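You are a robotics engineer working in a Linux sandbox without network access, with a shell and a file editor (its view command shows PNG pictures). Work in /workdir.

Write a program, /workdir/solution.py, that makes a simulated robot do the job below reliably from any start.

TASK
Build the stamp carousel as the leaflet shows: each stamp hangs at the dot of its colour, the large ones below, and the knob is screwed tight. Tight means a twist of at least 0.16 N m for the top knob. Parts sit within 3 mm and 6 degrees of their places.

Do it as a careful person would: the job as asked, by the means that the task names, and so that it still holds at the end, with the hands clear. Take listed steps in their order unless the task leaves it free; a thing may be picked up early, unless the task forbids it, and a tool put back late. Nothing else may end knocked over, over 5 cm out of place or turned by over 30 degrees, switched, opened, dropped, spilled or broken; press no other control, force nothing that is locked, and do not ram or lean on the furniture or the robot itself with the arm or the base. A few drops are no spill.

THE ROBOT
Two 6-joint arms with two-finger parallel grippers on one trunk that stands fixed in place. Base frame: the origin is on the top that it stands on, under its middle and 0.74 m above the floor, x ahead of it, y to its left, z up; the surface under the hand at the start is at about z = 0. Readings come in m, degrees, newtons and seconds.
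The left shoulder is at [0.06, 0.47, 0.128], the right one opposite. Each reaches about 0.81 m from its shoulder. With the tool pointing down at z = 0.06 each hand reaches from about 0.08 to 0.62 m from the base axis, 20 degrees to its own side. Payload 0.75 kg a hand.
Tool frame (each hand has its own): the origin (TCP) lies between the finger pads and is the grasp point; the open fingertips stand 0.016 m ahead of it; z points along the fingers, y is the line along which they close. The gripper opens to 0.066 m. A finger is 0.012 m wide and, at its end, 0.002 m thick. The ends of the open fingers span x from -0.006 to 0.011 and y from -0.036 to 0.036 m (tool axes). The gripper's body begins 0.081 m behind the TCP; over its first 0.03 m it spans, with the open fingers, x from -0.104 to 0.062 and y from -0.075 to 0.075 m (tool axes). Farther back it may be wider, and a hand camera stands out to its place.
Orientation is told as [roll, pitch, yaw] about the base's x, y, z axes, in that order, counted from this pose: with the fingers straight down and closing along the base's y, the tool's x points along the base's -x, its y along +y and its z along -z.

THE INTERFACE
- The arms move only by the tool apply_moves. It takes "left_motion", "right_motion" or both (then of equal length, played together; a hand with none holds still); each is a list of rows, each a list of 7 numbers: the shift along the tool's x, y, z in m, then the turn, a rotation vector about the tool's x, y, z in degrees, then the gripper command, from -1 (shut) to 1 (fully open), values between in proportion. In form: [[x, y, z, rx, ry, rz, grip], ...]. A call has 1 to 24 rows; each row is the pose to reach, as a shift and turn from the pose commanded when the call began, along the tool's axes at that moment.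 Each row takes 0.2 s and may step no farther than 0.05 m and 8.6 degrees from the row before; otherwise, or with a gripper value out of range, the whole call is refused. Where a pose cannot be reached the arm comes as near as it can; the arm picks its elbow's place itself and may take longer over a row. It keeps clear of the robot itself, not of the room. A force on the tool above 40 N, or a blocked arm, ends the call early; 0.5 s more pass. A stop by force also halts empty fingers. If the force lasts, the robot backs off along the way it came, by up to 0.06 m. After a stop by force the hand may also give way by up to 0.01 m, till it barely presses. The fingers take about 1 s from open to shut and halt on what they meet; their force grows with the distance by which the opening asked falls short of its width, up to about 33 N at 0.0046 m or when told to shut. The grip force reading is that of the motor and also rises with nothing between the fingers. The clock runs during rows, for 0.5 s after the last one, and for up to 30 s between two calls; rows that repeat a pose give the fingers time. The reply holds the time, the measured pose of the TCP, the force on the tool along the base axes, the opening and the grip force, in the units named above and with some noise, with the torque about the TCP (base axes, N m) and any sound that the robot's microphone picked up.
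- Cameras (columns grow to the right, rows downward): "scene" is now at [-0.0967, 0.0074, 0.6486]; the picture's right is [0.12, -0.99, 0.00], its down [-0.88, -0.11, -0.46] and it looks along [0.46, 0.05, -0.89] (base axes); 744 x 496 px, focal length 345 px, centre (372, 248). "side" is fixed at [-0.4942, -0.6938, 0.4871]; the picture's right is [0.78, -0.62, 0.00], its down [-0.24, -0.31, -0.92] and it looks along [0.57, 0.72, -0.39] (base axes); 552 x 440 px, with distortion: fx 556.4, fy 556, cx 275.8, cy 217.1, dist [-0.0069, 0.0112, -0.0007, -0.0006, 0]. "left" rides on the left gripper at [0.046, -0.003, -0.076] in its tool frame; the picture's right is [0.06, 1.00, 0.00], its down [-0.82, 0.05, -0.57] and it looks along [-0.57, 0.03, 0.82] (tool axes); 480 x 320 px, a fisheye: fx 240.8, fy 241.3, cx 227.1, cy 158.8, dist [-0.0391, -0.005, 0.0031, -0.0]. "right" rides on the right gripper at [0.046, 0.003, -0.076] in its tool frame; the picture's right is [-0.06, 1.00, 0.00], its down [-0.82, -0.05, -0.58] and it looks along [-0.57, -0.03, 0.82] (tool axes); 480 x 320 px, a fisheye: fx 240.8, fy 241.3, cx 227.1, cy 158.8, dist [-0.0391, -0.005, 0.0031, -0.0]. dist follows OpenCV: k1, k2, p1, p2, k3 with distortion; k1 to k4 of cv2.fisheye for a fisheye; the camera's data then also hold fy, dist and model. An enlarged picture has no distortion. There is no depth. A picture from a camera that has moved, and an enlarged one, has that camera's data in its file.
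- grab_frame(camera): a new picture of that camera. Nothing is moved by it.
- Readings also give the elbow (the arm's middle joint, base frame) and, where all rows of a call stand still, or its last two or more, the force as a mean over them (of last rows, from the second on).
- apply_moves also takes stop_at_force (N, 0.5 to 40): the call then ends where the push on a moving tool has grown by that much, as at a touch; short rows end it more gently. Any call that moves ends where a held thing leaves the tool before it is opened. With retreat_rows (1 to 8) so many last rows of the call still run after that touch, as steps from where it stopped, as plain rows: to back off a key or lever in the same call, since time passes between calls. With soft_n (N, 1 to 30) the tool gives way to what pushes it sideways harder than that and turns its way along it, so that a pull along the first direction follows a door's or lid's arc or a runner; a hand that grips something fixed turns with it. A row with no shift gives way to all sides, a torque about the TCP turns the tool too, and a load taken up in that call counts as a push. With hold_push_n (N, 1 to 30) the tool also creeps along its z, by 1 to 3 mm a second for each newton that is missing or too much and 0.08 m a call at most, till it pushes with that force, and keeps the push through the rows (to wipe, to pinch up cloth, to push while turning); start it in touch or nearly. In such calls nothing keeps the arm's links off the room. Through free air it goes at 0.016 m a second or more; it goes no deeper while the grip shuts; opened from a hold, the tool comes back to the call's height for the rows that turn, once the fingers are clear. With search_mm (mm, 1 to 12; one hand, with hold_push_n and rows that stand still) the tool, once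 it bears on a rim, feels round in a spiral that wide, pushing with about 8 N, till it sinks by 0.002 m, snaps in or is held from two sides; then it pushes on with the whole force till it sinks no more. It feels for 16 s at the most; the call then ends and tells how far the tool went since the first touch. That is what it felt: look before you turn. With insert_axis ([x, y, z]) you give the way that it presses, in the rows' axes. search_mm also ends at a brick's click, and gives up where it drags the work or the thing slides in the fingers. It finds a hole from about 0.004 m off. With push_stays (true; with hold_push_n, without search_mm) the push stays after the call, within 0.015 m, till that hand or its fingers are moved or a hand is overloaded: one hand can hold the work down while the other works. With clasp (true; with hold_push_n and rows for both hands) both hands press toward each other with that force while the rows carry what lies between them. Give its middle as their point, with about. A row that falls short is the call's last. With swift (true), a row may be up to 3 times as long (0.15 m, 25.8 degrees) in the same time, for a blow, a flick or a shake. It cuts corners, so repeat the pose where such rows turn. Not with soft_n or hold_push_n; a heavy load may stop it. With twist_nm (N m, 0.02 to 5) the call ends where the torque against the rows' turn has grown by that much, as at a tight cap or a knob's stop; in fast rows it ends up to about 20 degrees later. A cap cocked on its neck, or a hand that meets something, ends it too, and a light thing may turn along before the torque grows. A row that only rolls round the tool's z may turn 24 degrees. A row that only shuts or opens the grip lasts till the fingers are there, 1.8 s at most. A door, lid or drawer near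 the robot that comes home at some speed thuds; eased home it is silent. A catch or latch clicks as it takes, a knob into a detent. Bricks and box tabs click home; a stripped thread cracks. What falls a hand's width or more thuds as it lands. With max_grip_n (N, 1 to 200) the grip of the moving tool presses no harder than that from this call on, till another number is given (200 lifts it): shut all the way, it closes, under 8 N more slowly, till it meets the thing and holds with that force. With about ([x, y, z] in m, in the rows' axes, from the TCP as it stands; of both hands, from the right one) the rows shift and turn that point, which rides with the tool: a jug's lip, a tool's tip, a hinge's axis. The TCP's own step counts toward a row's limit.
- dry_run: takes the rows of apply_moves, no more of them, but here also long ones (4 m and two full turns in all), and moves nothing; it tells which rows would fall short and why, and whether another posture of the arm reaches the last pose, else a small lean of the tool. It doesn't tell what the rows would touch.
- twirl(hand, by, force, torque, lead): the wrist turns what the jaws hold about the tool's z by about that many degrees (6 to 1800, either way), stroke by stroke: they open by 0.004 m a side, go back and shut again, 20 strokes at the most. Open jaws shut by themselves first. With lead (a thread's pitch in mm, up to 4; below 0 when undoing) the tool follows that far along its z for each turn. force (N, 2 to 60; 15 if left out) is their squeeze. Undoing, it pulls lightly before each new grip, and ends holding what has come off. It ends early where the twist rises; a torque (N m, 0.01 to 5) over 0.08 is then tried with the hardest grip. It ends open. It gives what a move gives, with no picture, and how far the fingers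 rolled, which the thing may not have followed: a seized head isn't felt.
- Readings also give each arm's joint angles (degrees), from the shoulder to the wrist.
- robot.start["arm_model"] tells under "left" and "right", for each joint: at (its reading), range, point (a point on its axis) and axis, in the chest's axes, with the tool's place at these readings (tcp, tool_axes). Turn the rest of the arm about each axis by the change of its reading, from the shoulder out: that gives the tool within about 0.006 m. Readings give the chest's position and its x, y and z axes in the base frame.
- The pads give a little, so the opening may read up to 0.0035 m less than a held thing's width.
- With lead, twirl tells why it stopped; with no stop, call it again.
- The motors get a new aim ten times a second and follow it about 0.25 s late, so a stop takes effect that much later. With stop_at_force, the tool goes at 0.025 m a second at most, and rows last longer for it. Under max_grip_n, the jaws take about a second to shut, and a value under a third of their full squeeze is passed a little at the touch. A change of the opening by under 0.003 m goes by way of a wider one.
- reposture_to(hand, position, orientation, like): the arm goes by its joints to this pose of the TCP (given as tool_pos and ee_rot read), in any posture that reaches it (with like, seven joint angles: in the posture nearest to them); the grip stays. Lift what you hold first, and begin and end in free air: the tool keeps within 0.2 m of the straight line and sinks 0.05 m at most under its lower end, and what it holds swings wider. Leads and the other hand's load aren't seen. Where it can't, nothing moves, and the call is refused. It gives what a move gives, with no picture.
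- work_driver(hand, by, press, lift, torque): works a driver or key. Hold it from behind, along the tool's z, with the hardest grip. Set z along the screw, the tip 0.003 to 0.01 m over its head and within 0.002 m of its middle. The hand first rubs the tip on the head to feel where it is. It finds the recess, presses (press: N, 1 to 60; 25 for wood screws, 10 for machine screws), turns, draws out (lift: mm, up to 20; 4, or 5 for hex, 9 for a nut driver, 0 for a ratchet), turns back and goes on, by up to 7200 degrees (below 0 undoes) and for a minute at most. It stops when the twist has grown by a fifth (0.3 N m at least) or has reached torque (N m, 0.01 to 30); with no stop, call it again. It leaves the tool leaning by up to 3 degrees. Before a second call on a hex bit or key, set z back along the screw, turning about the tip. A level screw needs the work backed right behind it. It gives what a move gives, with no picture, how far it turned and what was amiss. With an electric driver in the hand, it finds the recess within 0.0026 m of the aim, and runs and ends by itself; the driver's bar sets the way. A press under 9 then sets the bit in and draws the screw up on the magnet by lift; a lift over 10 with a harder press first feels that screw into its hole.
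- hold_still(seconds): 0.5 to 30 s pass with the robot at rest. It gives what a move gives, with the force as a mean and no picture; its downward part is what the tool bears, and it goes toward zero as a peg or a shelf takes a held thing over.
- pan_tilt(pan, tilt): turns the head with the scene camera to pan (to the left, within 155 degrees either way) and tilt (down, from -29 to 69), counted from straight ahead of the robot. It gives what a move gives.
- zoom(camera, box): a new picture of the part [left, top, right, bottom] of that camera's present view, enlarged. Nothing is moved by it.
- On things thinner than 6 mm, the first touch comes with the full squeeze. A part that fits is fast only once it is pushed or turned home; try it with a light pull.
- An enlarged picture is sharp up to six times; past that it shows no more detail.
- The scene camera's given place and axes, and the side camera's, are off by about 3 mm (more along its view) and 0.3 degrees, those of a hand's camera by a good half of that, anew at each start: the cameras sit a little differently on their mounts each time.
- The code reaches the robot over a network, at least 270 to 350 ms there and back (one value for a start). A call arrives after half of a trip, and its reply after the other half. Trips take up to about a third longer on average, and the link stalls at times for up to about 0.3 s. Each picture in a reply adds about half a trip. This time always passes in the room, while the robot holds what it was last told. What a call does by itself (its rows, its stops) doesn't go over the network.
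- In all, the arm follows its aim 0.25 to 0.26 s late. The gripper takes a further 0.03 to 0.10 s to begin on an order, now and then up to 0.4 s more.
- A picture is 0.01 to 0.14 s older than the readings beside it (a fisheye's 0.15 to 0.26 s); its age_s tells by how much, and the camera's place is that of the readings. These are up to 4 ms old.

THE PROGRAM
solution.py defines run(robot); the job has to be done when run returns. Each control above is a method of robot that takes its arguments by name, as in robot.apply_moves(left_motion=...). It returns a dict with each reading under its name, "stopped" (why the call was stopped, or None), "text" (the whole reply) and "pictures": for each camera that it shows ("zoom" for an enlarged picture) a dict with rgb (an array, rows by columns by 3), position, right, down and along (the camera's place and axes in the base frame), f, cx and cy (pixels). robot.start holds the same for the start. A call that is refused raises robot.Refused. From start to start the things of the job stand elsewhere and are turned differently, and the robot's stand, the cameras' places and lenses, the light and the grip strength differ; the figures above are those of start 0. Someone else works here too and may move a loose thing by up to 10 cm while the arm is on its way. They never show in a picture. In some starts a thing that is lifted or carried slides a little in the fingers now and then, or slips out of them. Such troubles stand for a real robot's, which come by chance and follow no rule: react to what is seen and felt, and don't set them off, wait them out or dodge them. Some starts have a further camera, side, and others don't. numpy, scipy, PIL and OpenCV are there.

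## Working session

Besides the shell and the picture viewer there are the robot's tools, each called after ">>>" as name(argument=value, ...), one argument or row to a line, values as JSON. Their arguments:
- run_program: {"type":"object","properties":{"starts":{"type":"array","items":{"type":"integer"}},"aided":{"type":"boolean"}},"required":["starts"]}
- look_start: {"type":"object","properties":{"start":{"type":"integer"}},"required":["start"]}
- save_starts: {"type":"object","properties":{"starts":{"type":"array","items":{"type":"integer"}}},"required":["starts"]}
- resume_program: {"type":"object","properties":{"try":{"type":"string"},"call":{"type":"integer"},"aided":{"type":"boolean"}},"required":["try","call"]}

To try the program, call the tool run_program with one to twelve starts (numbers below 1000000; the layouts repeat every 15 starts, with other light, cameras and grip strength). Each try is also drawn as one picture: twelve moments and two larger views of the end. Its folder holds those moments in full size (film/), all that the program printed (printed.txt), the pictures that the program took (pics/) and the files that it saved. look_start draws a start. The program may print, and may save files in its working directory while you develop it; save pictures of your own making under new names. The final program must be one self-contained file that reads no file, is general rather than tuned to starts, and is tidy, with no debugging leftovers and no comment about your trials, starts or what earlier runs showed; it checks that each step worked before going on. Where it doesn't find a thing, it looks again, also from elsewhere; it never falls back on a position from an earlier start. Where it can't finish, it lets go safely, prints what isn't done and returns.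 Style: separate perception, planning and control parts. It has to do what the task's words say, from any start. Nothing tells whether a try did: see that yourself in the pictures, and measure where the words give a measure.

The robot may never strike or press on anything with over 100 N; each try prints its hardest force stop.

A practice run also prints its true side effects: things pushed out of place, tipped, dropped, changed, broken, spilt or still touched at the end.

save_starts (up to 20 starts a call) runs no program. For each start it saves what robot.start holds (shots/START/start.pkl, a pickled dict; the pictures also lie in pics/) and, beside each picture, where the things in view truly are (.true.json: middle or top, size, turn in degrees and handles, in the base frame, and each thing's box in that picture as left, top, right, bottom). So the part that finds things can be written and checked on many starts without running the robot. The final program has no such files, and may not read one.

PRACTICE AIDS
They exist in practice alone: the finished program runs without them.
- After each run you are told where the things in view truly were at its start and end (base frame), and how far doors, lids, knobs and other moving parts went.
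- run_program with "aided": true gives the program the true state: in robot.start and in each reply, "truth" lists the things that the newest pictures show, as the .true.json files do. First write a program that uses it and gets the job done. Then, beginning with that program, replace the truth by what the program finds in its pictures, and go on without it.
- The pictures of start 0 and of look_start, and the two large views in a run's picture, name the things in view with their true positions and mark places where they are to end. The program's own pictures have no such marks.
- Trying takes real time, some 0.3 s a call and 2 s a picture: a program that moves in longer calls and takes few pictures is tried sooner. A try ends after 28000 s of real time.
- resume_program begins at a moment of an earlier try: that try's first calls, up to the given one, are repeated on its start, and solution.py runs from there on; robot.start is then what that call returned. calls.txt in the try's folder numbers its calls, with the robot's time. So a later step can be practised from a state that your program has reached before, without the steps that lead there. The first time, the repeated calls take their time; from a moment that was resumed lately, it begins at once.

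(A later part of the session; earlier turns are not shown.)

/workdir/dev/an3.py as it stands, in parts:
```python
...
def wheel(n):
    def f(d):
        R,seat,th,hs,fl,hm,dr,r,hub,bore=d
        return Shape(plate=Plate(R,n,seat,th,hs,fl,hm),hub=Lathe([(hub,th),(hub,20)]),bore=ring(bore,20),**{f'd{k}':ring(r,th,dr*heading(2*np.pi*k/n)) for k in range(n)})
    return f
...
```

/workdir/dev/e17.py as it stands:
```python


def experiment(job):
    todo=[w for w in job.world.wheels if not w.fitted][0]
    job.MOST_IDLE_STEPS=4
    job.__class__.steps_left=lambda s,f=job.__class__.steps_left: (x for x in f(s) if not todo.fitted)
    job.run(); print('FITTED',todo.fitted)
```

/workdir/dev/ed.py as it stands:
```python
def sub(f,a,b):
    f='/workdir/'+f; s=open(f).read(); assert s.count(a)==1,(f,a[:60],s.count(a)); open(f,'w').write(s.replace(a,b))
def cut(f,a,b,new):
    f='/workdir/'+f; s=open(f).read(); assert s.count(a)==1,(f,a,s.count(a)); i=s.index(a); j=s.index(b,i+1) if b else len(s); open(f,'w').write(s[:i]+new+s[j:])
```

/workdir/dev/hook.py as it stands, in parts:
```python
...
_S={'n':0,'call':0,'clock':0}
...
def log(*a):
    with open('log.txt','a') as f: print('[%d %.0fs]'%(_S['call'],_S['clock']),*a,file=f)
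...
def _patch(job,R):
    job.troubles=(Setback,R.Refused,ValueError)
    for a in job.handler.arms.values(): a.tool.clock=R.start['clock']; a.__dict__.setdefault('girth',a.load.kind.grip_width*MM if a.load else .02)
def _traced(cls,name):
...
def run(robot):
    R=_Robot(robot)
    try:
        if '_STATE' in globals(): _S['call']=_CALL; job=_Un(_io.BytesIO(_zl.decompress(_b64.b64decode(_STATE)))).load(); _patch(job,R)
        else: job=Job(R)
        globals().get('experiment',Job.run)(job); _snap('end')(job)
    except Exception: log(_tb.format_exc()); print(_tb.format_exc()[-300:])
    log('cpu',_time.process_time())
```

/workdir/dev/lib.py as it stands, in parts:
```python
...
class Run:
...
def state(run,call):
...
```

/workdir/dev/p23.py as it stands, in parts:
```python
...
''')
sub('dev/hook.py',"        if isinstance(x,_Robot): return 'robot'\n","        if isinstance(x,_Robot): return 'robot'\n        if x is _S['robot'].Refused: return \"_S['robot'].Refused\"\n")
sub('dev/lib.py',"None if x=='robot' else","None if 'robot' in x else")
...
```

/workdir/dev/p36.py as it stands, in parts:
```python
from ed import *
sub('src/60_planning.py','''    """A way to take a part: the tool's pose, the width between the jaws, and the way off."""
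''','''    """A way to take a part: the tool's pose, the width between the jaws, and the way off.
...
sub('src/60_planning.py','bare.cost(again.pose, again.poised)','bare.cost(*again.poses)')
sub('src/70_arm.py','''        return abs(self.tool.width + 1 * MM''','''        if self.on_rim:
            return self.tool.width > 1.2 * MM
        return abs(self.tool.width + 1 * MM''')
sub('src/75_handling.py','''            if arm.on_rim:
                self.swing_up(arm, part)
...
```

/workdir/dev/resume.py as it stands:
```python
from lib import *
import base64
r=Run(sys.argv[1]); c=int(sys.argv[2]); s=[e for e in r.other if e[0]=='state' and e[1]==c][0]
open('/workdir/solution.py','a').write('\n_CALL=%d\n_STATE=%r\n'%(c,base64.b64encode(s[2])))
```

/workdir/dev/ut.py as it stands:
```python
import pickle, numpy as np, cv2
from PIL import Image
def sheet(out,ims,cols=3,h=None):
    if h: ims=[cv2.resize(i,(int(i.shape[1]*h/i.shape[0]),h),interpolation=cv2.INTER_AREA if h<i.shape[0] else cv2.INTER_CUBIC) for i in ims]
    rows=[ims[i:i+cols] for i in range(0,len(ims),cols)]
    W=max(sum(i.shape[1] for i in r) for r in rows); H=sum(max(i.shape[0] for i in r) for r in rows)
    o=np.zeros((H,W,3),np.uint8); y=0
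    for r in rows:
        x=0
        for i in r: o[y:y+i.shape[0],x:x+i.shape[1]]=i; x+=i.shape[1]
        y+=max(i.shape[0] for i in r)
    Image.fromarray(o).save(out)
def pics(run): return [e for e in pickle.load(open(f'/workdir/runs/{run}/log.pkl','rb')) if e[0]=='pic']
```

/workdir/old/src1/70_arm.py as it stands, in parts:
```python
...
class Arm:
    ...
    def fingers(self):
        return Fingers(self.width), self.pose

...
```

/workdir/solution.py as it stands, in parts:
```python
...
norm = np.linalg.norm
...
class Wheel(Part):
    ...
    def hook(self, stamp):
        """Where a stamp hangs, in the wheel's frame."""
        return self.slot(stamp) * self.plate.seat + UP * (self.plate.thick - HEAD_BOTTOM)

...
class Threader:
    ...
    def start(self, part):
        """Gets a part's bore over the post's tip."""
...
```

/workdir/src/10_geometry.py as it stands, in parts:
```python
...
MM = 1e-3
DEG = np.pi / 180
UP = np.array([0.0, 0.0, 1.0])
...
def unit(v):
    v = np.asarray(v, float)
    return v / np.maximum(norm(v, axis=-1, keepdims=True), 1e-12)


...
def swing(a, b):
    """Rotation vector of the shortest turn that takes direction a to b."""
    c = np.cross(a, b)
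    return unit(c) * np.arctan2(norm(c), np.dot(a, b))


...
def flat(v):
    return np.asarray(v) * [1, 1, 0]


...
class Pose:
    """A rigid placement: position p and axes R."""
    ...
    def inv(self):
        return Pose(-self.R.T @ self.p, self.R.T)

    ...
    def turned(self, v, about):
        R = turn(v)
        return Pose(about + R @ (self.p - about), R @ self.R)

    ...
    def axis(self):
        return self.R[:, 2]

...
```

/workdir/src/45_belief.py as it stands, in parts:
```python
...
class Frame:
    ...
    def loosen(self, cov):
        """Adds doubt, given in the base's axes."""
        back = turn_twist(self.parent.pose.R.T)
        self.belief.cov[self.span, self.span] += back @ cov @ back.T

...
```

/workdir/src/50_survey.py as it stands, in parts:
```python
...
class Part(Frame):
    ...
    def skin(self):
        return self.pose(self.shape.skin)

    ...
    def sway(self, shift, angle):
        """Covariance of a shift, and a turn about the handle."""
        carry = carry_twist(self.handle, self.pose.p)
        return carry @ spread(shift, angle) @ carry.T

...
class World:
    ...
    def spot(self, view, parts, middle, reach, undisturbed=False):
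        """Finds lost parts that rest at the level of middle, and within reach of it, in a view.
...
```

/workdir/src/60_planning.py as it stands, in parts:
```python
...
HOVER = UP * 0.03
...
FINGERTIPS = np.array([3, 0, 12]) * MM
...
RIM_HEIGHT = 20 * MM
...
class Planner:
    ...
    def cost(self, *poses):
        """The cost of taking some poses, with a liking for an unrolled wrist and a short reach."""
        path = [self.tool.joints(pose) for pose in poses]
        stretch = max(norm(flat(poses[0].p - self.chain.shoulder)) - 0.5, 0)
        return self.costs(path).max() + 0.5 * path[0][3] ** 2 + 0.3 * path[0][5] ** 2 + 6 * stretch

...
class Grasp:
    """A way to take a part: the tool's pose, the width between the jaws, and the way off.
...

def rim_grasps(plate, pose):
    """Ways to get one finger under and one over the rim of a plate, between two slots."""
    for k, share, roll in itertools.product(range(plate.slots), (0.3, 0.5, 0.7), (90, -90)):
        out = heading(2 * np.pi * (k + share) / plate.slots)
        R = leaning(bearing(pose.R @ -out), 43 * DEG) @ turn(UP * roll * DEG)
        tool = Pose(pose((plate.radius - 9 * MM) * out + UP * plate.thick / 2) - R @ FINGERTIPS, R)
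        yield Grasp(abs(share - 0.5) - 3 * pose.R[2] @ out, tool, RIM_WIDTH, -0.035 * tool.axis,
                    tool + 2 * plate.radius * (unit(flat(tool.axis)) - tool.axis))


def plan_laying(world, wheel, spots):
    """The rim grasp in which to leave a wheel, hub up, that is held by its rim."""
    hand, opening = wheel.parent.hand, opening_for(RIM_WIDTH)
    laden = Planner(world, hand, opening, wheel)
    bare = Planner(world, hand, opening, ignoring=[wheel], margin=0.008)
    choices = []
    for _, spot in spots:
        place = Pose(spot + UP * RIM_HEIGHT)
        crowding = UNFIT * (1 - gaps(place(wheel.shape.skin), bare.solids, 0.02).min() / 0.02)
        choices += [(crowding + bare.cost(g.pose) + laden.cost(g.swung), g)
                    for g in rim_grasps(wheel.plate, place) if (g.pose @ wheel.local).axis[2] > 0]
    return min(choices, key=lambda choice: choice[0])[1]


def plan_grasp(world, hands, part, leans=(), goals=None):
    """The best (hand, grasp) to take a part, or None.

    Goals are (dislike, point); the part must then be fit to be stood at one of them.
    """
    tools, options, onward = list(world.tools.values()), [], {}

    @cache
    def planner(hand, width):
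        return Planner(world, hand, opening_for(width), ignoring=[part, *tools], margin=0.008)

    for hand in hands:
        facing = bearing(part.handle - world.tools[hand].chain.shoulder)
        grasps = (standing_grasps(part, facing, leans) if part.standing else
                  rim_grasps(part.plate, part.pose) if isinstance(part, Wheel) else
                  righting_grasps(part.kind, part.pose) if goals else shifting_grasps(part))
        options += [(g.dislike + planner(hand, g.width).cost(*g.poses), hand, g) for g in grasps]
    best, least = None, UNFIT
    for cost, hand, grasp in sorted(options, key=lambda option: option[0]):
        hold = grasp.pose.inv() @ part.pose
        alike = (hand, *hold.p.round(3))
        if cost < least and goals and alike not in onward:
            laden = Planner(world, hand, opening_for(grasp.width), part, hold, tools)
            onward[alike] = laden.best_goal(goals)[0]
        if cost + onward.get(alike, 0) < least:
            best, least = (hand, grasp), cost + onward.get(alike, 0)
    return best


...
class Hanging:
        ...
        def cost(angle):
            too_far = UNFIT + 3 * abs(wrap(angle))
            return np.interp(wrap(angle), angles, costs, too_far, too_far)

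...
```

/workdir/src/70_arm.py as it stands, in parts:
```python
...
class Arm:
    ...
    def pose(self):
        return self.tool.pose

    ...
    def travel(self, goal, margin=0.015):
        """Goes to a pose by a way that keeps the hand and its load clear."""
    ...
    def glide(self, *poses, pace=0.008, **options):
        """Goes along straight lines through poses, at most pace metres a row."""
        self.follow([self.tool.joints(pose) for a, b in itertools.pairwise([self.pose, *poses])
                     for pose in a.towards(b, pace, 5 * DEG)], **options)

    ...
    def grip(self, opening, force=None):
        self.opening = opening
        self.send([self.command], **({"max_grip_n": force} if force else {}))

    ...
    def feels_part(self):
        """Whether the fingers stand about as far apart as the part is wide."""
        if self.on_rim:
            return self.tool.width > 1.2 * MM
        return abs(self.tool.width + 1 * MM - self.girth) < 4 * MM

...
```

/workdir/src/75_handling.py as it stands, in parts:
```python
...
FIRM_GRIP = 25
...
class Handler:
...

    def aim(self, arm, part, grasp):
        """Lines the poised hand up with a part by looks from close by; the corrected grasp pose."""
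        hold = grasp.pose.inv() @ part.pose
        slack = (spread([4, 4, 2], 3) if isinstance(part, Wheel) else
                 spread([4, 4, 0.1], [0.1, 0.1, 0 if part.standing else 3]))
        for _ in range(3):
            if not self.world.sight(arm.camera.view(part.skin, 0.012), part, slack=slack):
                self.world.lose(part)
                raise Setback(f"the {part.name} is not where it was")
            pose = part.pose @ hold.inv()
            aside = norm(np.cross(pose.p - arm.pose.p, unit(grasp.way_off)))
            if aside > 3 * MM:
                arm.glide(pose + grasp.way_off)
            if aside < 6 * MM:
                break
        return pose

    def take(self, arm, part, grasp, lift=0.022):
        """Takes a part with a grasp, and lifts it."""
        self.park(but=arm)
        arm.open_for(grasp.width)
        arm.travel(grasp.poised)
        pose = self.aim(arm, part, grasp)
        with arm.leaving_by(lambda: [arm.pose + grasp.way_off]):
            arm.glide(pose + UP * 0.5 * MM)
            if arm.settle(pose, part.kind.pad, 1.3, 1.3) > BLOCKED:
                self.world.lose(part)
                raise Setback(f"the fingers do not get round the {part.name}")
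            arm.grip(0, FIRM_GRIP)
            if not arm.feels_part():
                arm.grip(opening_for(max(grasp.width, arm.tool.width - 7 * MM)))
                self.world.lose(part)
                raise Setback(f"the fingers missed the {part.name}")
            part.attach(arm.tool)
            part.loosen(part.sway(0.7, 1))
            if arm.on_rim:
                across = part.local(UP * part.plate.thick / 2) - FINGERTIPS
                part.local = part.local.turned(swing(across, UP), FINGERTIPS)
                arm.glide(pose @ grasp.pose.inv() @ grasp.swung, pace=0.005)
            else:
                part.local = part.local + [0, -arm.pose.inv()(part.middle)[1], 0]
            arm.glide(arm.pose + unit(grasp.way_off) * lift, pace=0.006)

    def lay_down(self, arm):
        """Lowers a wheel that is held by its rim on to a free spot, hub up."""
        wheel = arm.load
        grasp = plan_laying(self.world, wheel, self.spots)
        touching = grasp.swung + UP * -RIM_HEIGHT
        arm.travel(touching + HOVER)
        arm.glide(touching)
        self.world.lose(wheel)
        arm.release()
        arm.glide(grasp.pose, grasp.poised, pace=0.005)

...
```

```bash
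cd /workdir; grep -v -E "  fit |route|stock|seen (foot|large)|look_closer|grasp w|==" runs/035_start4/log.txt | head -80 | cut -c1-200; grep -E "fit .* left SMALL_WHEEL" runs/035_start4/log.txt | awk '{print $4}' | tr '\n' ' '
```

```text
[310 478s]     travel left [287. 364. 180.] miss [-0.4  0.5 -0.2] q [-24. -21. 120.  -3.  80.   1.] F [5.4, -3.0, 1.9] w 34.4
[314 478s]   found small wheel fit 69 0.73 [ 30.3 124.   21.8] tilt 179.6 yaw -170.8 err [0.3 1.  1.8] true tilt 180
[316 495s]     travel left [ 35. 184. 100.] miss [0.4 0.  1.2] q [-94.  -9. 125.  -3.  64.   1.] F [-0.2, -0.3, 3.9] w 34.4
[317 495s]     seen small wheel left [ 30.8 124.4  19.9] tilt 179.9 yaw -170.7 err [ 0.7  1.4 -0.1] true tilt 180
[317 495s]   -- take left small wheel 
[319 505s]     travel left [-36. 155.  52.] miss [-0.1  2.  -0.8] q [-130.   12.  123.   43.   67.  -40.] F [4.4, 4.5, 1.5] w 21.4
[320 505s]     seen small wheel left [ 30.8 124.8  19.4] tilt 179.8 yaw -170.7 err [ 0.7  1.8 -0.6] true tilt 180
[321 508s]     glide miss [-1.5 -0.1  2.1] F [-2.4, 0.4, 8.5] w 21.0
[324 511s]     settle 3 [-1.3 -0.6  2.5] trim [ 0.13  0.1   0.15  0.03 -0.19 -0.18]
[325 512s]     grip (0, 25) 24.4 F [-1.1, 0.7, 6.5] w 12.4
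[326 514s]   >> apply_moves stopped in row 4 (left hand): the held thing left the tool; the commanded pose is now the measured one
[326 514s]   LOSE small wheel [ 25.7 127.4   0. ] tilt 135.2 yaw -162.4 no truth
[327 515s] SETBACK the small wheel slipped out of the left hand
[328 517s]     glide miss [-0.4  1.7 -5.9] F [1.4, -0.3, -5.2] w 21.0
[330 522s]     travel left [287. 364. 180.] miss [-0.2 -0.6 -2.4] q [-25. -20. 121.  -2.  80.   0.] F [-0.2, 0.4, -4.8] w 21.0
[334 523s]   found small wheel fit 129 0.69 [ 52.5 113.3  22.1] tilt 179.7 yaw -97.9 err [0.5 1.2 2.1] true tilt 180
[338 544s]     travel left [ 54. 173. 100.] miss [ 0.6  1.  -1.5] q [-90.  -6. 123.  -3.  64.   1.] F [0.0, 1.0, 1.4] w 21.0
[339 544s]     seen small wheel left [ 52.8 113.5  20.5] tilt 179.0 yaw -97.8 err [0.8 1.5 0.5] true tilt 180
[339 544s]   -- take left small wheel 
[341 552s]     travel left [ -5. 158.  53.] miss [-1.3 -0.3 -0.9] q [-126.    4.  134.   53.   55.  -35.] F [-1.2, -1.4, 3.6] w 21.0
[342 552s]     seen small wheel left [ 53.1 113.7  19.7] tilt 179.7 yaw -97.9 err [ 1.1  1.6 -0.3] true tilt 180
[343 554s]     glide miss [-1.  -0.5  2.2] F [-1.9, 2.1, 10.8] w 20.4
[346 558s]     settle 3 [-0.4 -2.4  2.7] trim [ 0.1   0.16  0.19 -0.   -0.24 -0.15]
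[347 559s]     grip (0, 25) 21.4 F [-1.6, 0.2, 7.3] w 13.4
[348 561s]   >> apply_moves stopped in row 5 (left hand): the held thing left the tool; the commanded pose is now the measured one
[348 561s]   LOSE small wheel [ 48.7 116.2   1.6] tilt 135.3 yaw -108.0 no truth
[349 562s] SETBACK the small wheel slipped out of the left hand
[350 564s]     glide miss [ 1.1  4.  -6.1] F [1.1, 1.8, -6.0] w 21.0
[352 569s]     travel left [287. 364. 180.] miss [ 1.1  1.1 -2.8] q [-25. -20. 120.  -2.  80.   1.] F [-0.6, 0.5, -4.5] w 21.0
[356 570s]   found small wheel fit 237 0.68 [ 65.5 104.5  20.6] tilt 179.2 yaw -98.6 err [0.5 1.4 0.6] true tilt 180
[360 590s]     travel left [ 65. 164. 100.] miss [ 0.8  0.5 -1.6] q [-88.  -5. 121.  -3.  64.   1.] F [-0.1, -0.1, 2.3] w 21.0
[361 590s]     seen small wheel left [ 65.4 104.3  20.8] tilt 178.9 yaw -98.7 err [0.4 1.3 0.8] true tilt 180
[361 590s]   -- take left small wheel 
[363 599s]     travel left [ 97. 170.  54.] miss [ 1.8  1.2 -1.3] q [-61. -10. 151. -79.  33.  27.] F [3.0, -6.3, -2.1] w 21.0
[364 599s]     seen small wheel left [ 65.5 104.4  20.6] tilt 179.6 yaw -98.8 err [0.5 1.4 0.6] true tilt 180
[365 601s]     glide miss [ 0.8 -0.1  0.8] F [-1.4, 8.8, 9.6] w 20.6
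[368 604s]     settle 3 [ 0.6 -1.4  1.3] trim [ 0.02  0.11  0.13  0.24 -0.17 -0.07]
[369 606s]     grip (0, 25) 22.7 F [1.0, 1.9, 6.4] w 13.0
[370 607s]   >> apply_moves stopped in row 4 (left hand): the held thing left the tool; the commanded pose is now the measured one
[370 607s]   LOSE small wheel [ 66.9 110.6   0.5] tilt 133.9 yaw -93.8 err [  5.7  14.1 -16.5] true tilt 180
[371 610s] SETBACK the small wheel slipped out of the left hand
[372 612s]     glide miss [ 0.4  4.9 -5.3] F [0.8, -4.3, -3.9] w 21.0
[374 616s]     travel left [287. 364. 180.] miss [-0.3  2.6 -2.7] q [-24. -20. 121.  -2.  80.   1.] F [-0.9, 0.1, -4.4] w 21.0
[378 617s]   found small wheel fit 348 0.66 [57.2 87.9 21.3] tilt 179.6 yaw -97.5 err [ -6.9 -15.2   1.3] true tilt 180
[382 637s]     travel left [ 58. 148. 100.] miss [ 0.7 -0.1 -1. ] q [-90.  -2. 118.  -3.  64.   1.] F [-0.8, 6.3, -1.3] w 21.0
[383 637s]     seen small wheel left [57.5 88.1 20.2] tilt 179.5 yaw -97.4 err [ -6.6 -15.1   0.2] true tilt 180
[383 637s]   -- take left small wheel 
[385 649s]     travel left [-10. 117.  52.] miss [-0.6  0.4 -0.8] q [-122.   14.  119.   46.   64.  -35.] F [-0.1, -1.6, 2.5] w 21.0
[386 649s]     seen small wheel left [57.4 88.2 20.2] tilt 179.6 yaw -97.5 err [ -6.6 -15.    0.2] true tilt 180
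[387 651s]     glide miss [-0.  -0.5 -0.7] F [-1.7, -0.7, 3.2] w 21.0
[388 653s]     grip (0, 25) 20.5 F [-0.9, -0.6, 6.0] w 13.9
[389 654s]   >> apply_moves stopped in row 4 (left hand): the held thing left the tool; the commanded pose is now the measured one
[389 654s]   LOSE small wheel [51.1 91.4 -0.5] tilt 134.6 yaw -102.8 no truth
[390 656s] SETBACK the small wheel slipped out of the left hand
[391 658s]     glide miss [ 0.4  1.2 -5.7] F [0.4, 0.6, -6.1] w 21.0
[393 663s]     travel left [287. 364. 180.] miss [ 2.2 -0.1 -3.8] q [-25. -19. 120.  -2.  80.   1.] F [-0.2, 0.4, -4.4] w 21.0
[397 664s]   found small wheel fit 459 0.66 [71.1 80.6 21.5] tilt 179.4 yaw -26.7 err [0.2 0.5 1.5] true tilt 180
[401 686s]     travel left [ 69. 140. 100.] miss [ 0.7  0.2 -1.4] q [-88.  -0. 116.  -3.  64.   1.] F [-0.1, 7.1, -1.0] w 21.0
[402 686s]     seen small wheel left [71.4 80.6 20. ] tilt 179.2 yaw -26.7 err [0.5 0.7 0. ] true tilt 180
[402 686s]   -- take left small wheel 
[404 694s]     travel left [103. 147.  53.] miss [ 1.3  0.2 -1.6] q [-63.  -5. 147. -80.  32.  27.] F [3.0, -5.4, -1.4] w 21.0
[405 694s]     seen small wheel left [71.3 80.7 20.4] tilt 179.6 yaw -26.6 err [0.4 0.7 0.4] true tilt 180
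[406 697s]     glide miss [-0.5  2.5 -2.1] F [-0.6, 6.2, 4.0] w 21.0
[409 700s]     settle 3 [-0.1  0.6 -0.9] trim [ 0.04  0.    0.01  0.07 -0.04 -0.02]
[410 701s]   >> apply_moves stopped in row 1 (left hand): the held thing left the tool; the commanded pose is now the measured one
[411 702s] SETBACK stopped in row 1 (left hand): the held thing left the tool; the commanded pose is now the measured one
[412 704s]     glide miss [ 0.9 -0.5 -0.7] F [1.3, -7.5, -3.2] w 0.0
[414 708s]     travel left [287. 364. 180.] miss [-1.1 -0.5 -0.4] q [-24. -21. 120.  -3.  80.   1.] F [-0.5, 0.8, -4.7] w 0.0
[418 710s]   LOSE small wheel [71.3 80.7 20.4] tilt 179.6 yaw -26.6 err [ 6.4 15.7  0.4] true tilt 180
[419 710s] cpu 109.202761036
81 82 83 84 190 191 192 298 299 300 301 407 408 409 515 516 517 518 
```

```bash
cd /workdir/dev; cat > p37.py <<'E'
from ed import *
sub('src/70_arm.py','''        if self.on_rim:
            return self.tool.width > 1.2 * MM
''','')
sub('src/75_handling.py','''            arm.grip(0, FIRM_GRIP)
            if not arm.feels_part():''','''            if arm.on_rim:
                arm.glide(pose @ grasp.pose.inv() @ grasp.swung, pace=0.005)
            arm.grip(0, FIRM_GRIP)
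            if not arm.feels_part():''')
sub('src/75_handling.py','''FINGERTIPS)
                arm.glide(pose @ grasp.pose.inv() @ grasp.swung, pace=0.005)
''','''FINGERTIPS)
''')
sub('src/60_planning.py','''                    tool + 2 * plate.radius * (unit(flat(tool.axis)) - tool.axis))''','''                    Pose(far - R @ (FINGERTIPS + UP * (2 * plate.radius - 16 * MM)), R))''')
sub('src/60_planning.py','''        yield Grasp(abs(share - 0.5)''','''        far = pose(-plate.radius * out) + UP * -RIM_HEIGHT * (pose.tilt % np.pi > 170 * DEG or pose.tilt < 10 * DEG)
        yield Grasp(abs(share - 0.5)''')
sub('src/60_planning.py','''        far = pose(-plate.radius * out) + UP * -RIM_HEIGHT * (pose.tilt % np.pi > 170 * DEG or pose.tilt < 10 * DEG)
''','''        far = flat(pose(-plate.radius * out)) + UP * level
''')
sub('src/60_planning.py','''def rim_grasps(plate, pose):
    """Ways to get one finger under and one over the rim of a plate, between two slots."""''','''def rim_grasps(plate, pose, level):
    """Ways to get a finger under a plate's rim, and to tip it up till its far rim is at a level."""''')
sub('src/60_planning.py','''rim_grasps(wheel.plate, place) if (g.pose @ wheel.local).axis[2] > 0]''','''rim_grasps(wheel.plate, place, spot[2])
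                    if (g.pose @ wheel.local).axis[2] > 0]''')
sub('src/60_planning.py','''                  rim_grasps(part.plate, part.pose) if isinstance(part, Wheel) else
''','''                  rim_grasps(part.plate, part.pose, part.skin[:, 2].min())
                  if isinstance(part, Wheel) else
''')
sub('src/60_planning.py','''laden.cost(g.swung), g)''','''laden.cost(g.swung + HOVER), g)''')
sub('src/75_handling.py','''        touching = grasp.swung + UP * -RIM_HEIGHT
        arm.travel(touching + HOVER)
        arm.glide(touching)
''','''        arm.travel(grasp.swung + HOVER)
        arm.glide(grasp.swung + UP * 5 * MM)
''')
E
python3 p37.py; cd ..; ./mk dev/e17.py; cd dev; python3 resume.py 033_start4 308
```

```text
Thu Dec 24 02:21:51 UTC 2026
```

>>> resume_program(
  try="033_start4",
  call=308,
  aided=true,
)

```text
start 4: the program ran to its end; ended at 550 s after 38 calls; force stops 0; side effects: sc small is still touched; picture: runs/036_start4/film.png
truly, at the start (base frame, m): carousel foot middle [0.149, 0.024, 0.09], turned -95.0 degrees; short sleeve middle [0.211, 0.172, 0.032], turned -88.0 degrees; large wheel middle [0.151, 0.296, 0.018], turned -63.0 degrees; large stamp middle [0.13, -0.216, 0.035], turned -93.0 degrees; large stamp middle [-0.003, -0.268, 0.035], turned -93.0 degrees; large stamp middle [0.059, -0.33, 0.035], turned -93.0 degrees; large stamp middle [0.198, -0.161, 0.035], turned -93.0 degrees; large stamp middle [0.068, -0.155, 0.035], turned -93.0 degrees; large stamp middle [0.192, -0.278, 0.035], turned -93.0 degrees; large stamp middle [0.0, -0.21, 0.035], turned -93.0 degrees; large stamp middle [0.127, -0.275, 0.035], turned -93.0 degrees; long sleeve middle [0.149, 0.168, 0.037], turned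 -88.0 degrees; small wheel middle [0.036, 0.198, 0.018], turned -63.0 degrees; small stamp middle [-0.006, -0.326, 0.035], turned -93.0 degrees; small stamp middle [0.065, -0.213, 0.035], turned -93.0 degrees; small stamp middle [0.003, -0.151, 0.035], turned -93.0 degrees
truly, at the end (base frame, m): carousel foot middle [0.149, 0.024, 0.09], turned -95.0 degrees; short sleeve middle [0.149, 0.024, 0.046], turned -96.0 degrees; large wheel middle [0.149, 0.024, 0.08], turned -167.0 degrees; large stamp middle [0.134, 0.089, 0.069], turned 90.0 degrees; large stamp middle [0.093, 0.06, 0.069], turned 102.0 degrees; large stamp middle [0.083, 0.01, 0.069], turned -165.0 degrees; large stamp middle [0.114, -0.032, 0.069], turned -76.0 degrees; large stamp middle [0.164, -0.04, 0.069], turned -104.0 degrees; large stamp middle [0.205, -0.011, 0.069], turned -26.0 degrees; large stamp middle [0.214, 0.039, 0.069], turned -28.0 degrees; large stamp middle [0.184, 0.08, 0.069], turned 48.0 degrees; long sleeve middle [0.149, 0.024, 0.119], turned -101.0 degrees; small wheel middle [0.28, 0.356, 0.126], turned 155.0 degrees; small stamp middle [-0.006, -0.326, 0.035], turned -93.0 degrees; small stamp middle [0.065, -0.213, 0.035], turned -93.0 degrees; small stamp middle [0.003, -0.151, 0.035], turned -93.0 degrees
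Setback: min() iterable argument is empty
Setback: min() iterable argument is empty
Setback: min() iterable argument is empty
Setback: min() iterable argument is empty
Setback: min() iterable argument is empty
Not done: putting on the small wheel; hanging the white small stamp, red small stamp, yellow small stamp, green small stamp, blue small stamp; checking the small wheel; putting on the knob; tightening the knob.
FITTED False
```

```bash
cd /workdir; cat > dev/br <<'E'
#!/bin/bash
grep -v -E "  fit |route|stock|seen (foot|large wheel scene)|look_closer|grasp w|== |travel .*180\.\] " /workdir/runs/$1/log.txt | sed -n "${2:-1},${3:-60}p" | cut -c1-170
E
chmod +x dev/br; bash dev/br 036_start4 1 45
```

```text
[314 478s]   found small wheel fit 69 0.73 [ 30.3 124.   21.7] tilt 179.6 yaw -170.8 err [0.3 1.  1.7] true tilt 180
[316 497s]     travel left [ 35. 184. 100.] miss [0.3 0.1 1.2] q [-94.  -8. 125.  -2.  64.   1.] F [-0.7, -0.7, 4.1] w 34.4
[317 497s]     seen small wheel left [ 30.6 124.2  20.7] tilt 179.9 yaw -170.7 err [0.5 1.2 0.7] true tilt 180
[317 497s]   -- take left small wheel 
[319 506s]     travel left [-36. 154.  53.] miss [ 0.1  2.1 -0.9] q [-130.   11.  123.   43.   67.  -39.] F [4.0, 4.5, 1.4] w 21.4
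[320 506s]     seen small wheel left [ 30.7 124.7  19.8] tilt 179.8 yaw -170.7 err [ 0.6  1.7 -0.2] true tilt 180
[321 509s]     glide miss [-1.9 -0.1  2.1] F [-2.6, 0.5, 8.7] w 21.0
[324 512s]     settle 3 [-1.7 -1.3  2.6] trim [ 0.11  0.09  0.2   0.07 -0.17 -0.19]
[325 515s]     glide miss [ 1.4  1.  -2.1] F [0.1, 1.4, -6.3] w 21.4
[326 516s]     grip (0, 25) 24.1 F [0.3, 1.7, -1.7] w 3.8
[327 518s]     glide miss [ 0.9  1.3 -2.8] F [1.4, 0.8, -6.0] w 2.9 load [ 41.2 123.6  44.7] tilt 142.5 yaw -162.6 err [11.7 -2.8 -1.3] true tilt 133
[327 518s]   -- set_down left
[327 518s] Traceback (most recent call last):
  File "solution.py", line 2704, in f
    try: return g(*a,**k)
                ~^^^^^^^^
  File "solution.py", line 2652, in f
    c=_S['call']; t=_time.process_time(); r=g(self,*a,**k); _S['dc']=_S['call']-c; _S['dt']=_time.process_time()-t
                                            ~^^^^^^^^^^^^^
  File "solution.py", line 2503, in thread
    Threader(self.handler).thread(part)
    ~~~~~~~~~~~~~~~~~~~~~~~~~~~~~^^^^^^
  File "solution.py", line 2218, in thread
    self.start(part)
    ~~~~~~~~~~^^^^^^
  File "solution.py", line 2174, in start
    arm = handler.fetch(part, foot.pose(UP * (POST_TOP + 0.008)), handler.arms.values())
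  File "solution.py", line 2054, in fetch
    self.set_down(arm)
    ~~~~~~~~~~~~~^^^^^
  File "solution.py", line 2652, in f
    c=_S['call']; t=_time.process_time(); r=g(self,*a,**k); _S['dc']=_S['call']-c; _S['dt']=_time.process_time()-t
                                            ~^^^^^^^^^^^^^
  File "solution.py", line 2120, in set_down
    return self.lay_down(arm)
           ~~~~~~~~~~~~~^^^^^
  File "solution.py", line 2108, in lay_down
    grasp = plan_laying(self.world, wheel, self.spots)
  File "solution.py", line 1590, in plan_laying
    return min(choices, key=lambda choice: choice[0])[1]
           ~~~^^^^^^^^^^^^^^^^^^^^^^^^^^^^^^^^^^^^^^^
ValueError: min() iterable argument is empty

[333 524s]   -- set_down left
[333 524s] Traceback (most recent call last):
```

```bash
cd /workdir/dev; cat > p38.py <<'E'
from ed import *
cut('src/75_handling.py','''            part.loosen(part.sway(0.7, 1))
            if arm.on_rim''','''            arm.glide(arm.pose + unit''','''            if arm.on_rim:
                part.local = hanging_by_rim(part.plate, hold)
            else:
                part.local = part.local + [0, -arm.pose.inv()(part.middle)[1], 0]
            part.loosen(part.sway(0.7, 1))
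''')
sub('src/75_handling.py','''        pose = self.aim(arm, part, grasp)
''','''        hold = grasp.pose.inv() @ part.pose
        pose = self.aim(arm, part, hold, grasp.way_off)
''')
sub('src/75_handling.py','''    def aim(self, arm, part, grasp):''','''    def aim(self, arm, part, hold, way_off):''')
sub('src/75_handling.py','''        hold = grasp.pose.inv() @ part.pose
        slack =''','''        slack =''')
sub('src/75_handling.py','unit(grasp.way_off)))','unit(way_off)))')
sub('src/75_handling.py','arm.glide(pose + grasp.way_off)','arm.glide(pose + way_off)')
sub('src/60_planning.py','''def plan_laying(''','''def hanging_by_rim(plate, hold):
    """A plate's pose in the tool once it has swung from hold into line with the fingers."""
    return hold.turned(swing(hold(UP * plate.thick / 2) - FINGERTIPS, UP), FINGERTIPS)


def plan_laying(''')
E
python3 p38.py; cd ..; ./mk dev/e17.py; cd dev; python3 resume.py 033_start4 308
```

```text
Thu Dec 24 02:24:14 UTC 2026
```

>>> resume_program(
  try="033_start4",
  call=308,
  aided=true,
)

```text
start 4: the program ran to its end; ended at 600 s after 62 calls; force stops 0; side effects: none; picture: runs/037_start4/film.png
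truly, at the start (base frame, m): carousel foot middle [0.149, 0.024, 0.09], turned -95.0 degrees; short sleeve middle [0.211, 0.172, 0.032], turned -88.0 degrees; large wheel middle [0.151, 0.296, 0.018], turned -63.0 degrees; large stamp middle [0.13, -0.216, 0.035], turned -93.0 degrees; large stamp middle [-0.003, -0.268, 0.035], turned -93.0 degrees; large stamp middle [0.059, -0.33, 0.035], turned -93.0 degrees; large stamp middle [0.198, -0.161, 0.035], turned -93.0 degrees; large stamp middle [0.068, -0.155, 0.035], turned -93.0 degrees; large stamp middle [0.192, -0.278, 0.035], turned -93.0 degrees; large stamp middle [0.0, -0.21, 0.035], turned -93.0 degrees; large stamp middle [0.127, -0.275, 0.035], turned -93.0 degrees; long sleeve middle [0.149, 0.168, 0.037], turned -88.0 degrees; small wheel middle [0.036, 0.198, 0.018], turned -63.0 degrees; small stamp middle [-0.006, -0.326, 0.035], turned -93.0 degrees; small stamp middle [0.065, -0.213, 0.035], turned -93.0 degrees; small stamp middle [0.003, -0.151, 0.035], turned -93.0 degrees
truly, at the end (base frame, m): carousel foot middle [0.149, 0.024, 0.09], turned -95.0 degrees; short sleeve middle [0.149, 0.024, 0.046], turned -96.0 degrees; large wheel middle [0.149, 0.024, 0.08], turned -167.0 degrees; large stamp middle [0.134, 0.089, 0.069], turned 90.0 degrees; large stamp middle [0.093, 0.06, 0.069], turned 102.0 degrees; large stamp middle [0.083, 0.01, 0.069], turned -165.0 degrees; large stamp middle [0.114, -0.032, 0.069], turned -76.0 degrees; large stamp middle [0.164, -0.04, 0.069], turned -104.0 degrees; large stamp middle [0.205, -0.011, 0.069], turned -26.0 degrees; large stamp middle [0.214, 0.039, 0.069], turned -28.0 degrees; large stamp middle [0.184, 0.08, 0.069], turned 48.0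 degrees; long sleeve middle [0.149, 0.024, 0.119], turned -101.0 degrees; small wheel middle [0.148, 0.024, 0.158], turned 63.0 degrees; small stamp middle [-0.006, -0.326, 0.035], turned -93.0 degrees; small stamp middle [0.065, -0.213, 0.035], turned -93.0 degrees; small stamp middle [0.003, -0.151, 0.035], turned -93.0 degrees
The carousel is built, its knob tight.
FITTED True
```

```bash
cd /workdir; bash dev/br 037_start4 7 40
```

```text
[321 512s]     glide miss [ 0.1 -0.8  1. ] F [1.4, 1.9, 3.0] w 21.4
[322 514s]     glide miss [-1.8 -0.4  2.2] F [-2.7, -1.0, 8.4] w 21.0
[325 517s]     settle 3 [-1.6 -0.9  2.5] trim [ 0.12  0.08  0.2   0.06 -0.19 -0.16]
[326 520s]     glide miss [ 1.2  2.1 -2.9] F [0.5, 1.0, -4.8] w 21.4
[327 521s]     grip (0, 25) 24.8 F [-1.5, -0.3, -0.3] w 3.8
[328 523s]     glide miss [ 1.2  1.8 -3. ] F [1.3, 0.5, -5.9] w 2.9 load [ 39.9 124.   46.1] tilt 133.3 yaw -103.9 err [-0.6  2.1  3.2] true tilt 133
[328 523s]   -- set_down left
[331 535s]     travel left [199. 266. 108.] miss [ 1.5  0.9 -1.5] q [-29.   0. 125. -35.  85.  51.] F [1.1, -0.7, 2.7] w 2.9 load [167.2 257.   66.5] tilt 47.3 yaw -80.7 
[332 536s]     glide miss [0.7 0.8 0.5] F [1.5, -0.4, 7.6] w 3.2 load [166.3 256.7  43.6] tilt 47.1 yaw -80.4 err [6.6 3.8 0.4] true tilt 44
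[332 536s]   LOSE small wheel [166.3 256.7  43.6] tilt 47.1 yaw -80.4 err [6.6 3.8 0.4] true tilt 44
[333 537s]     grip (0.020999999999999998,) 0.1 F [2.1, 0.0, 2.7] w 21.0
[334 542s]     glide miss [-1.2  1.4 -1.7] F [-1.5, -0.1, -4.7] w 21.0
[337 546s]   found small wheel fit 127 0.90 [167.7 257.7  13.1] tilt 6.5 yaw -156.4 err [2.  1.6 0. ] true tilt 6
[337 546s]   -- take left small wheel 
[339 561s]     travel left [168. 256.  68.] miss [1.2 0.  0.3] q [-63. -22. 146.  -1.  43.  -1.] F [1.7, -5.5, 0.7] w 34.0
[340 561s]     seen small wheel left [167.5 257.4  13.9] tilt 6.4 yaw -156.5 err [1.7 1.3 0.8] true tilt 6
[341 563s]     glide miss [ 0.3  0.5 -0.1] F [1.2, -1.0, 3.6] w 34.0
[342 565s]     grip (0, 25) 23.2 F [-0.6, -0.7, 3.6] w 18.9
[343 566s]     glide miss [-0.4  1.6 -2.3] F [-0.5, 0.6, -5.7] w 18.9 load [167.2 259.2  33.6] tilt 6.9 yaw -156.4 err [1.5 2.1 0.5] true tilt 7
[346 572s]     travel left [150.  27. 227.] miss [ 0.9  1.2 -2.7] q [-78.   4.  88.  -3.  68.   1.] F [-1.2, 8.7, -4.4] w 18.9 load [151.2  26.6 200.4] tilt 0.4 yaw -171.
[347 572s]     held small wheel left [-2.3  0.1 -0.6] [-19.5  -0. ] err [1.9 1.8 0.4] true tilt 0
[348 574s]     glide miss [ 1.4  0.1 -1.1] F [0.8, -2.0, 3.5] w 18.9 load [151.9  25.4 187. ] tilt 0.1 yaw -171.2 err [ 2.8  0.4 -0. ] true tilt 0
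[349 574s]     held small wheel left [-2.4  0.1 -0.5] [-19.4  -0. ] err [ 2.1  2.  -0. ] true tilt 0
[349 574s]     UNSEEN foot left
[350 574s]     held small wheel scene [-2.4  0.1 -0.4] [-19.4  -0. ] err [ 1.9  1.4 -0. ] true tilt 0
[351 576s]     settle 1 [ 0.5 -0.1 -1.8] trim [ 0.08  0.03  0.15  0.05 -0.14 -0.12]
[352 576s]     held small wheel left [-2.4  0.1 -0.4] [-19.4  -0. ] err [1.8 0.9 0.1] true tilt 0
[352 576s]     UNSEEN foot left
[353 576s]     held small wheel scene [-2.5  0.1 -0.4] [-19.4  -0. ] err [1.9 0.7 0.3] true tilt 0
[355 579s]     settle 2 [ 0.7 -0.  -1.1] trim [ 0.03 -0.03  0.07  0.01 -0.03 -0.07]
[356 581s]     glide miss [-0.2 -0.4  0.1] F [-1.0, -1.5, 3.2] w 18.9 load [150.2  24.9 173.8] tilt 0.3 yaw -171.2 err [ 2.1 -0.1  0.8] true tilt 0
[357 581s]     held small wheel left [-2.4  0.1 -0.3] [-19.4  -0. ] err [1.5 1.5 0.3] true tilt 0
[358 583s]     grip (0, 6) 7.3 F [-1.9, 1.6, 0.7] w 19.3 load [150.1  25.5 172. ] tilt 0.3 yaw -171.6 err [ 3.  -0.5  1. ] true tilt 0
[359 585s]     glide miss [ 0.6 -1.2  2. ] F [1.0, -1.9, 4.3] w 19.3 load [151.   24.  162.1] tilt 0.4 yaw -171.6 err [ 2.9 -0.9 -0.9] true tilt 1
```

```bash
cd /workdir/dev; cat > resume.py <<'E'
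from lib import *
import base64
A=sys.argv[1:]; S=[]
for n,c in zip(A[::2],map(int,A[1::2])):
    r=Run(n); s=[e for e in r.other if e[0]=='state' and e[1]==c][0]
    last=r.calls[max(k for k in r.calls if k<=c and 'left_tool_pos' in r.calls[k][2])][2]
    S.append((list(last['left_tool_pos'])+list(last['right_tool_pos'])+[last['clock']/1000],c,base64.b64encode(s[2])))
open('/workdir/solution.py','a').write('\n_STATES=%r\n'%S)
E
python3 - <<'E'
from ed import *
sub('dev/hook.py',"if '_STATE' in globals(): _S['call']=_CALL;","if '_STATES' in globals(): _,_CALL,_STATE=min(_STATES,key=lambda s:norm(np.r_[R.start['left_tool_pos'],R.start['right_tool_pos'],R.start['clock']/1000]-s[0])); _S['call']=_CALL;")
sub('dev/hook.py',"    job.troubles=(Setback,R.Refused,ValueError)\n","    job.troubles=(Setback,R.Refused,ValueError); job.__dict__.setdefault('measured',[])\n    for w in job.world.wheels: w.__dict__.setdefault('crept',set())\n    for t in job.world.tools.values(): t.__dict__.setdefault('barred',[])\n")
E
cd ..; ./mk dev/e17.py; cd dev; python3 resume.py 033_start3 71 033_start12 72 019_start37 70 033_start8 333 033_start6 322 028_start8 424; python3 - <<'E'
from lib import *
a=state('019_start37',70); b=state('033_start3',71)
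for f in (lambda j:j,lambda j:j.handler,lambda j:j.world,lambda j:j.handler.arms['left'],lambda j:j.world.tools['left'],lambda j:j.world.large_wheel,lambda j:j.world.overhead): print(set(f(b).__dict__)-set(f(a).__dict__))
E
```

```text
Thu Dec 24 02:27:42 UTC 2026
{'MOST_IDLE_STEPS', 'measured', 'troubles'}
set()
set()
set()
set()
set()
set()
```

>>> resume_program(
  try="033_start3",
  call=71,
  aided=true,
)

```text
start 3: the program ran to its end; ended at 254 s after 55 calls; force stops 0; side effects: none; picture: runs/038_start3/film.png
truly, at the start (base frame, m): carousel foot middle [0.131, 0.017, 0.09], turned -82.0 degrees; short sleeve middle [0.211, 0.17, 0.032], turned -81.0 degrees; large wheel middle [0.137, 0.286, 0.018], turned -56.0 degrees; large stamp middle [0.137, -0.195, 0.035], turned -84.0 degrees; large stamp middle [0.014, -0.266, 0.035], turned -84.0 degrees; large stamp middle [0.084, -0.317, 0.035], turned -84.0 degrees; large stamp middle [0.196, -0.13, 0.035], turned -84.0 degrees; large stamp middle [0.067, -0.143, 0.035], turned -84.0 degrees; large stamp middle [0.208, -0.246, 0.035], turned -84.0 degrees; large stamp middle [0.008, -0.207, 0.035], turned -84.0 degrees; large stamp middle [0.143, -0.253, 0.035], turned -84.0 degrees; long sleeve middle [0.15, 0.159, 0.037], turned -81.0 degrees; small wheel middle [0.035, 0.176, 0.018], turned -56.0 degrees; small stamp middle [0.019, -0.324, 0.035], turned -84.0 degrees; small stamp middle [0.073, -0.201, 0.035], turned -84.0 degrees; small stamp middle [0.002, -0.149, 0.035], turned -84.0 degrees
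truly, at the end (base frame, m): carousel foot middle [0.131, 0.017, 0.09], turned -82.0 degrees; short sleeve middle [0.131, 0.017, 0.046], turned -103.0 degrees; large wheel middle [0.131, 0.017, 0.08], turned -130.0 degrees; large stamp middle [0.137, -0.195, 0.035], turned -84.0 degrees; large stamp middle [0.014, -0.266, 0.035], turned -84.0 degrees; large stamp middle [0.084, -0.317, 0.035], turned -84.0 degrees; large stamp middle [0.196, -0.13, 0.035], turned -84.0 degrees; large stamp middle [0.067, -0.143, 0.035], turned -84.0 degrees; large stamp middle [0.208, -0.246, 0.035], turned -84.0 degrees; large stamp middle [0.008, -0.207, 0.035], turned -84.0 degrees; large stamp middle [0.143, -0.253, 0.035], turned -84.0 degrees; long sleeve middle [0.151, 0.162, 0.037], turned -81.0 degrees; small wheel middle [0.035, 0.178, 0.018], turned -56.0 degrees; small stamp middle [0.019, -0.324, 0.035], turned -84.0 degrees; small stamp middle [0.073, -0.201, 0.035], turned -84.0 degrees; small stamp middle [0.002, -0.149, 0.035], turned -84.0 degrees
The carousel is built, its knob tight.
FITTED True
```

>>> resume_program(
  try="019_start37",
  call=70,
  aided=true,
)

```text
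start 37: the program ran to its end; ended at 271 s after 62 calls; force stops 0; side effects: none; picture: runs/039_start37/film.png
truly, at the start (base frame, m): carousel foot middle [0.162, -0.022, 0.09], turned -85.0 degrees; short sleeve middle [0.196, 0.152, 0.032], turned -89.0 degrees; large wheel middle [0.137, 0.277, 0.018], turned -64.0 degrees; large stamp middle [0.147, -0.206, 0.035], turned -89.0 degrees; large stamp middle [0.018, -0.266, 0.035], turned -89.0 degrees; large stamp middle [0.084, -0.324, 0.035], turned -89.0 degrees; large stamp middle [0.211, -0.146, 0.035], turned -89.0 degrees; large stamp middle [0.081, -0.148, 0.035], turned -89.0 degrees; large stamp middle [0.213, -0.263, 0.035], turned -89.0 degrees; large stamp middle [0.017, -0.208, 0.035], turned -89.0 degrees; large stamp middle [0.148, -0.264, 0.035], turned -89.0 degrees; long sleeve middle [0.134, 0.149, 0.037], turned -89.0 degrees; small wheel middle [0.022, 0.18, 0.018], turned -64.0 degrees; small stamp middle [0.019, -0.325, 0.035], turned -89.0 degrees; small stamp middle [0.082, -0.207, 0.035], turned -89.0 degrees; small stamp middle [0.016, -0.149, 0.035], turned -89.0 degrees
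truly, at the end (base frame, m): carousel foot middle [0.162, -0.022, 0.09], turned -85.0 degrees; short sleeve middle [0.162, -0.022, 0.046], turned -80.0 degrees; large wheel middle [0.162, -0.022, 0.08], turned 105.0 degrees; large stamp middle [0.147, -0.206, 0.035], turned -89.0 degrees; large stamp middle [0.018, -0.266, 0.035], turned -89.0 degrees; large stamp middle [0.084, -0.324, 0.035], turned -89.0 degrees; large stamp middle [0.211, -0.146, 0.035], turned -89.0 degrees; large stamp middle [0.081, -0.148, 0.035], turned -89.0 degrees; large stamp middle [0.213, -0.263, 0.035], turned -89.0 degrees; large stamp middle [0.017, -0.208, 0.035], turned -89.0 degrees; large stamp middle [0.148, -0.264, 0.035], turned -89.0 degrees; long sleeve middle [0.135, 0.148, 0.037], turned -88.0 degrees; small wheel middle [0.022, 0.18, 0.018], turned -64.0 degrees; small stamp middle [0.019, -0.325, 0.035], turned -89.0 degrees; small stamp middle [0.082, -0.207, 0.035], turned -89.0 degrees; small stamp middle [0.016, -0.149, 0.035], turned -89.0 degrees
The carousel is built, its knob tight.
FITTED True
```

>>> resume_program(
  try="033_start6",
  call=322,
  aided=true,
)

```text
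start 6: the program ran to its end; ended at 540 s after 38 calls; force stops 0; side effects: none; picture: runs/040_start6/film.png
truly, at the start (base frame, m): carousel foot middle [0.145, -0.037, 0.09], turned -83.0 degrees; short sleeve middle [0.199, 0.141, 0.032], turned -92.0 degrees; large wheel middle [0.147, 0.269, 0.018], turned -67.0 degrees; large stamp middle [0.154, -0.229, 0.035], turned -92.0 degrees; large stamp middle [0.022, -0.283, 0.035], turned -92.0 degrees; large stamp middle [0.085, -0.344, 0.035], turned -92.0 degrees; large stamp middle [0.221, -0.173, 0.035], turned -92.0 degrees; large stamp middle [0.091, -0.168, 0.035], turned -92.0 degrees; large stamp middle [0.217, -0.29, 0.035], turned -92.0 degrees; large stamp middle [0.024, -0.224, 0.035], turned -92.0 degrees; large stamp middle [0.152, -0.287, 0.035], turned -92.0 degrees; long sleeve middle [0.137, 0.141, 0.037], turned -92.0 degrees; small wheel middle [0.026, 0.178, 0.018], turned -67.0 degrees; small stamp middle [0.02, -0.341, 0.035], turned -92.0 degrees; small stamp middle [0.089, -0.227, 0.035], turned -92.0 degrees; small stamp middle [0.026, -0.166, 0.035], turned -92.0 degrees
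truly, at the end (base frame, m): carousel foot middle [0.145, -0.037, 0.09], turned -83.0 degrees; short sleeve middle [0.145, -0.037, 0.046], turned -87.0 degrees; large wheel middle [0.145, -0.037, 0.08], turned -169.0 degrees; large stamp middle [0.132, 0.028, 0.069], turned 94.0 degrees; large stamp middle [0.09, 0.0, 0.069], turned 108.0 degrees; large stamp middle [0.079, -0.049, 0.069], turned 84.0 degrees; large stamp middle [0.108, -0.092, 0.069], turned -71.0 degrees; large stamp middle [0.157, -0.102, 0.069], turned -116.0 degrees; large stamp middle [0.2, -0.075, 0.069], turned -37.0 degrees; large stamp middle [0.21, -0.024, 0.069], turned -41.0 degrees; large stamp middle [0.182, 0.018, 0.069], turned 40.0 degrees; long sleeve middle [0.144, -0.038, 0.119], turned -98.0 degrees; small wheel middle [0.145, -0.037, 0.158], turned -54.0 degrees; small stamp middle [0.02, -0.341, 0.035], turned -92.0 degrees; small stamp middle [0.089, -0.227, 0.035], turned -92.0 degrees; small stamp middle [0.026, -0.166, 0.035], turned -92.0 degrees
The carousel is built, its knob tight.
FITTED True
```

>>> resume_program(
  try="028_start8",
  call=424,
  aided=true,
)

```text
start 8: the program ran to its end; ended at 976 s after 74 calls; force stops 0; side effects: none; picture: runs/041_start8/film.png
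truly, at the start (base frame, m): carousel foot middle [0.173, 0.015, 0.09], turned -81.0 degrees; short sleeve middle [0.213, 0.153, 0.032], turned -85.0 degrees; large wheel middle [0.146, 0.274, 0.018], turned -60.0 degrees; large stamp middle [0.128, -0.205, 0.035], turned -84.0 degrees; large stamp middle [0.004, -0.275, 0.035], turned -84.0 degrees; large stamp middle [0.074, -0.327, 0.035], turned -84.0 degrees; large stamp middle [0.187, -0.14, 0.035], turned -84.0 degrees; large stamp middle [0.058, -0.153, 0.035], turned -84.0 degrees; large stamp middle [0.198, -0.257, 0.035], turned -84.0 degrees; large stamp middle [-0.002, -0.217, 0.035], turned -84.0 degrees; large stamp middle [0.133, -0.263, 0.035], turned -84.0 degrees; long sleeve middle [0.152, 0.146, 0.037], turned -85.0 degrees; small wheel middle [0.037, 0.17, 0.018], turned -60.0 degrees; small stamp middle [0.01, -0.334, 0.035], turned -84.0 degrees; small stamp middle [0.063, -0.211, 0.035], turned -84.0 degrees; small stamp middle [-0.007, -0.159, 0.035], turned -84.0 degrees
truly, at the end (base frame, m): carousel foot middle [0.18, 0.027, 0.09], turned -94.0 degrees; short sleeve middle [0.18, 0.026, 0.046], turned -105.0 degrees; large wheel middle [0.18, 0.026, 0.08], turned -152.0 degrees; large stamp middle [0.148, 0.087, 0.068], turned 107.0 degrees; large stamp middle [0.116, 0.046, 0.069], turned 122.0 degrees; large stamp middle [0.12, -0.004, 0.069], turned 34.0 degrees; large stamp middle [0.16, -0.037, 0.069], turned -106.0 degrees; large stamp middle [0.21, -0.032, 0.069], turned -34.0 degrees; large stamp middle [0.244, 0.007, 0.069], turned -6.0 degrees; large stamp middle [0.24, 0.058, 0.069], turned -23.0 degrees; large stamp middle [0.2, 0.092, 0.068], turned 78.0 degrees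; long sleeve middle [0.18, 0.026, 0.119], turned -102.0 degrees; small wheel middle [0.18, 0.026, 0.158], turned -154.0 degrees; small stamp middle [0.01, -0.334, 0.035], turned -84.0 degrees; small stamp middle [0.063, -0.211, 0.035], turned -84.0 degrees; small stamp middle [-0.007, -0.159, 0.035], turned -84.0 degrees
The carousel is built, its knob tight.
FITTED True
```

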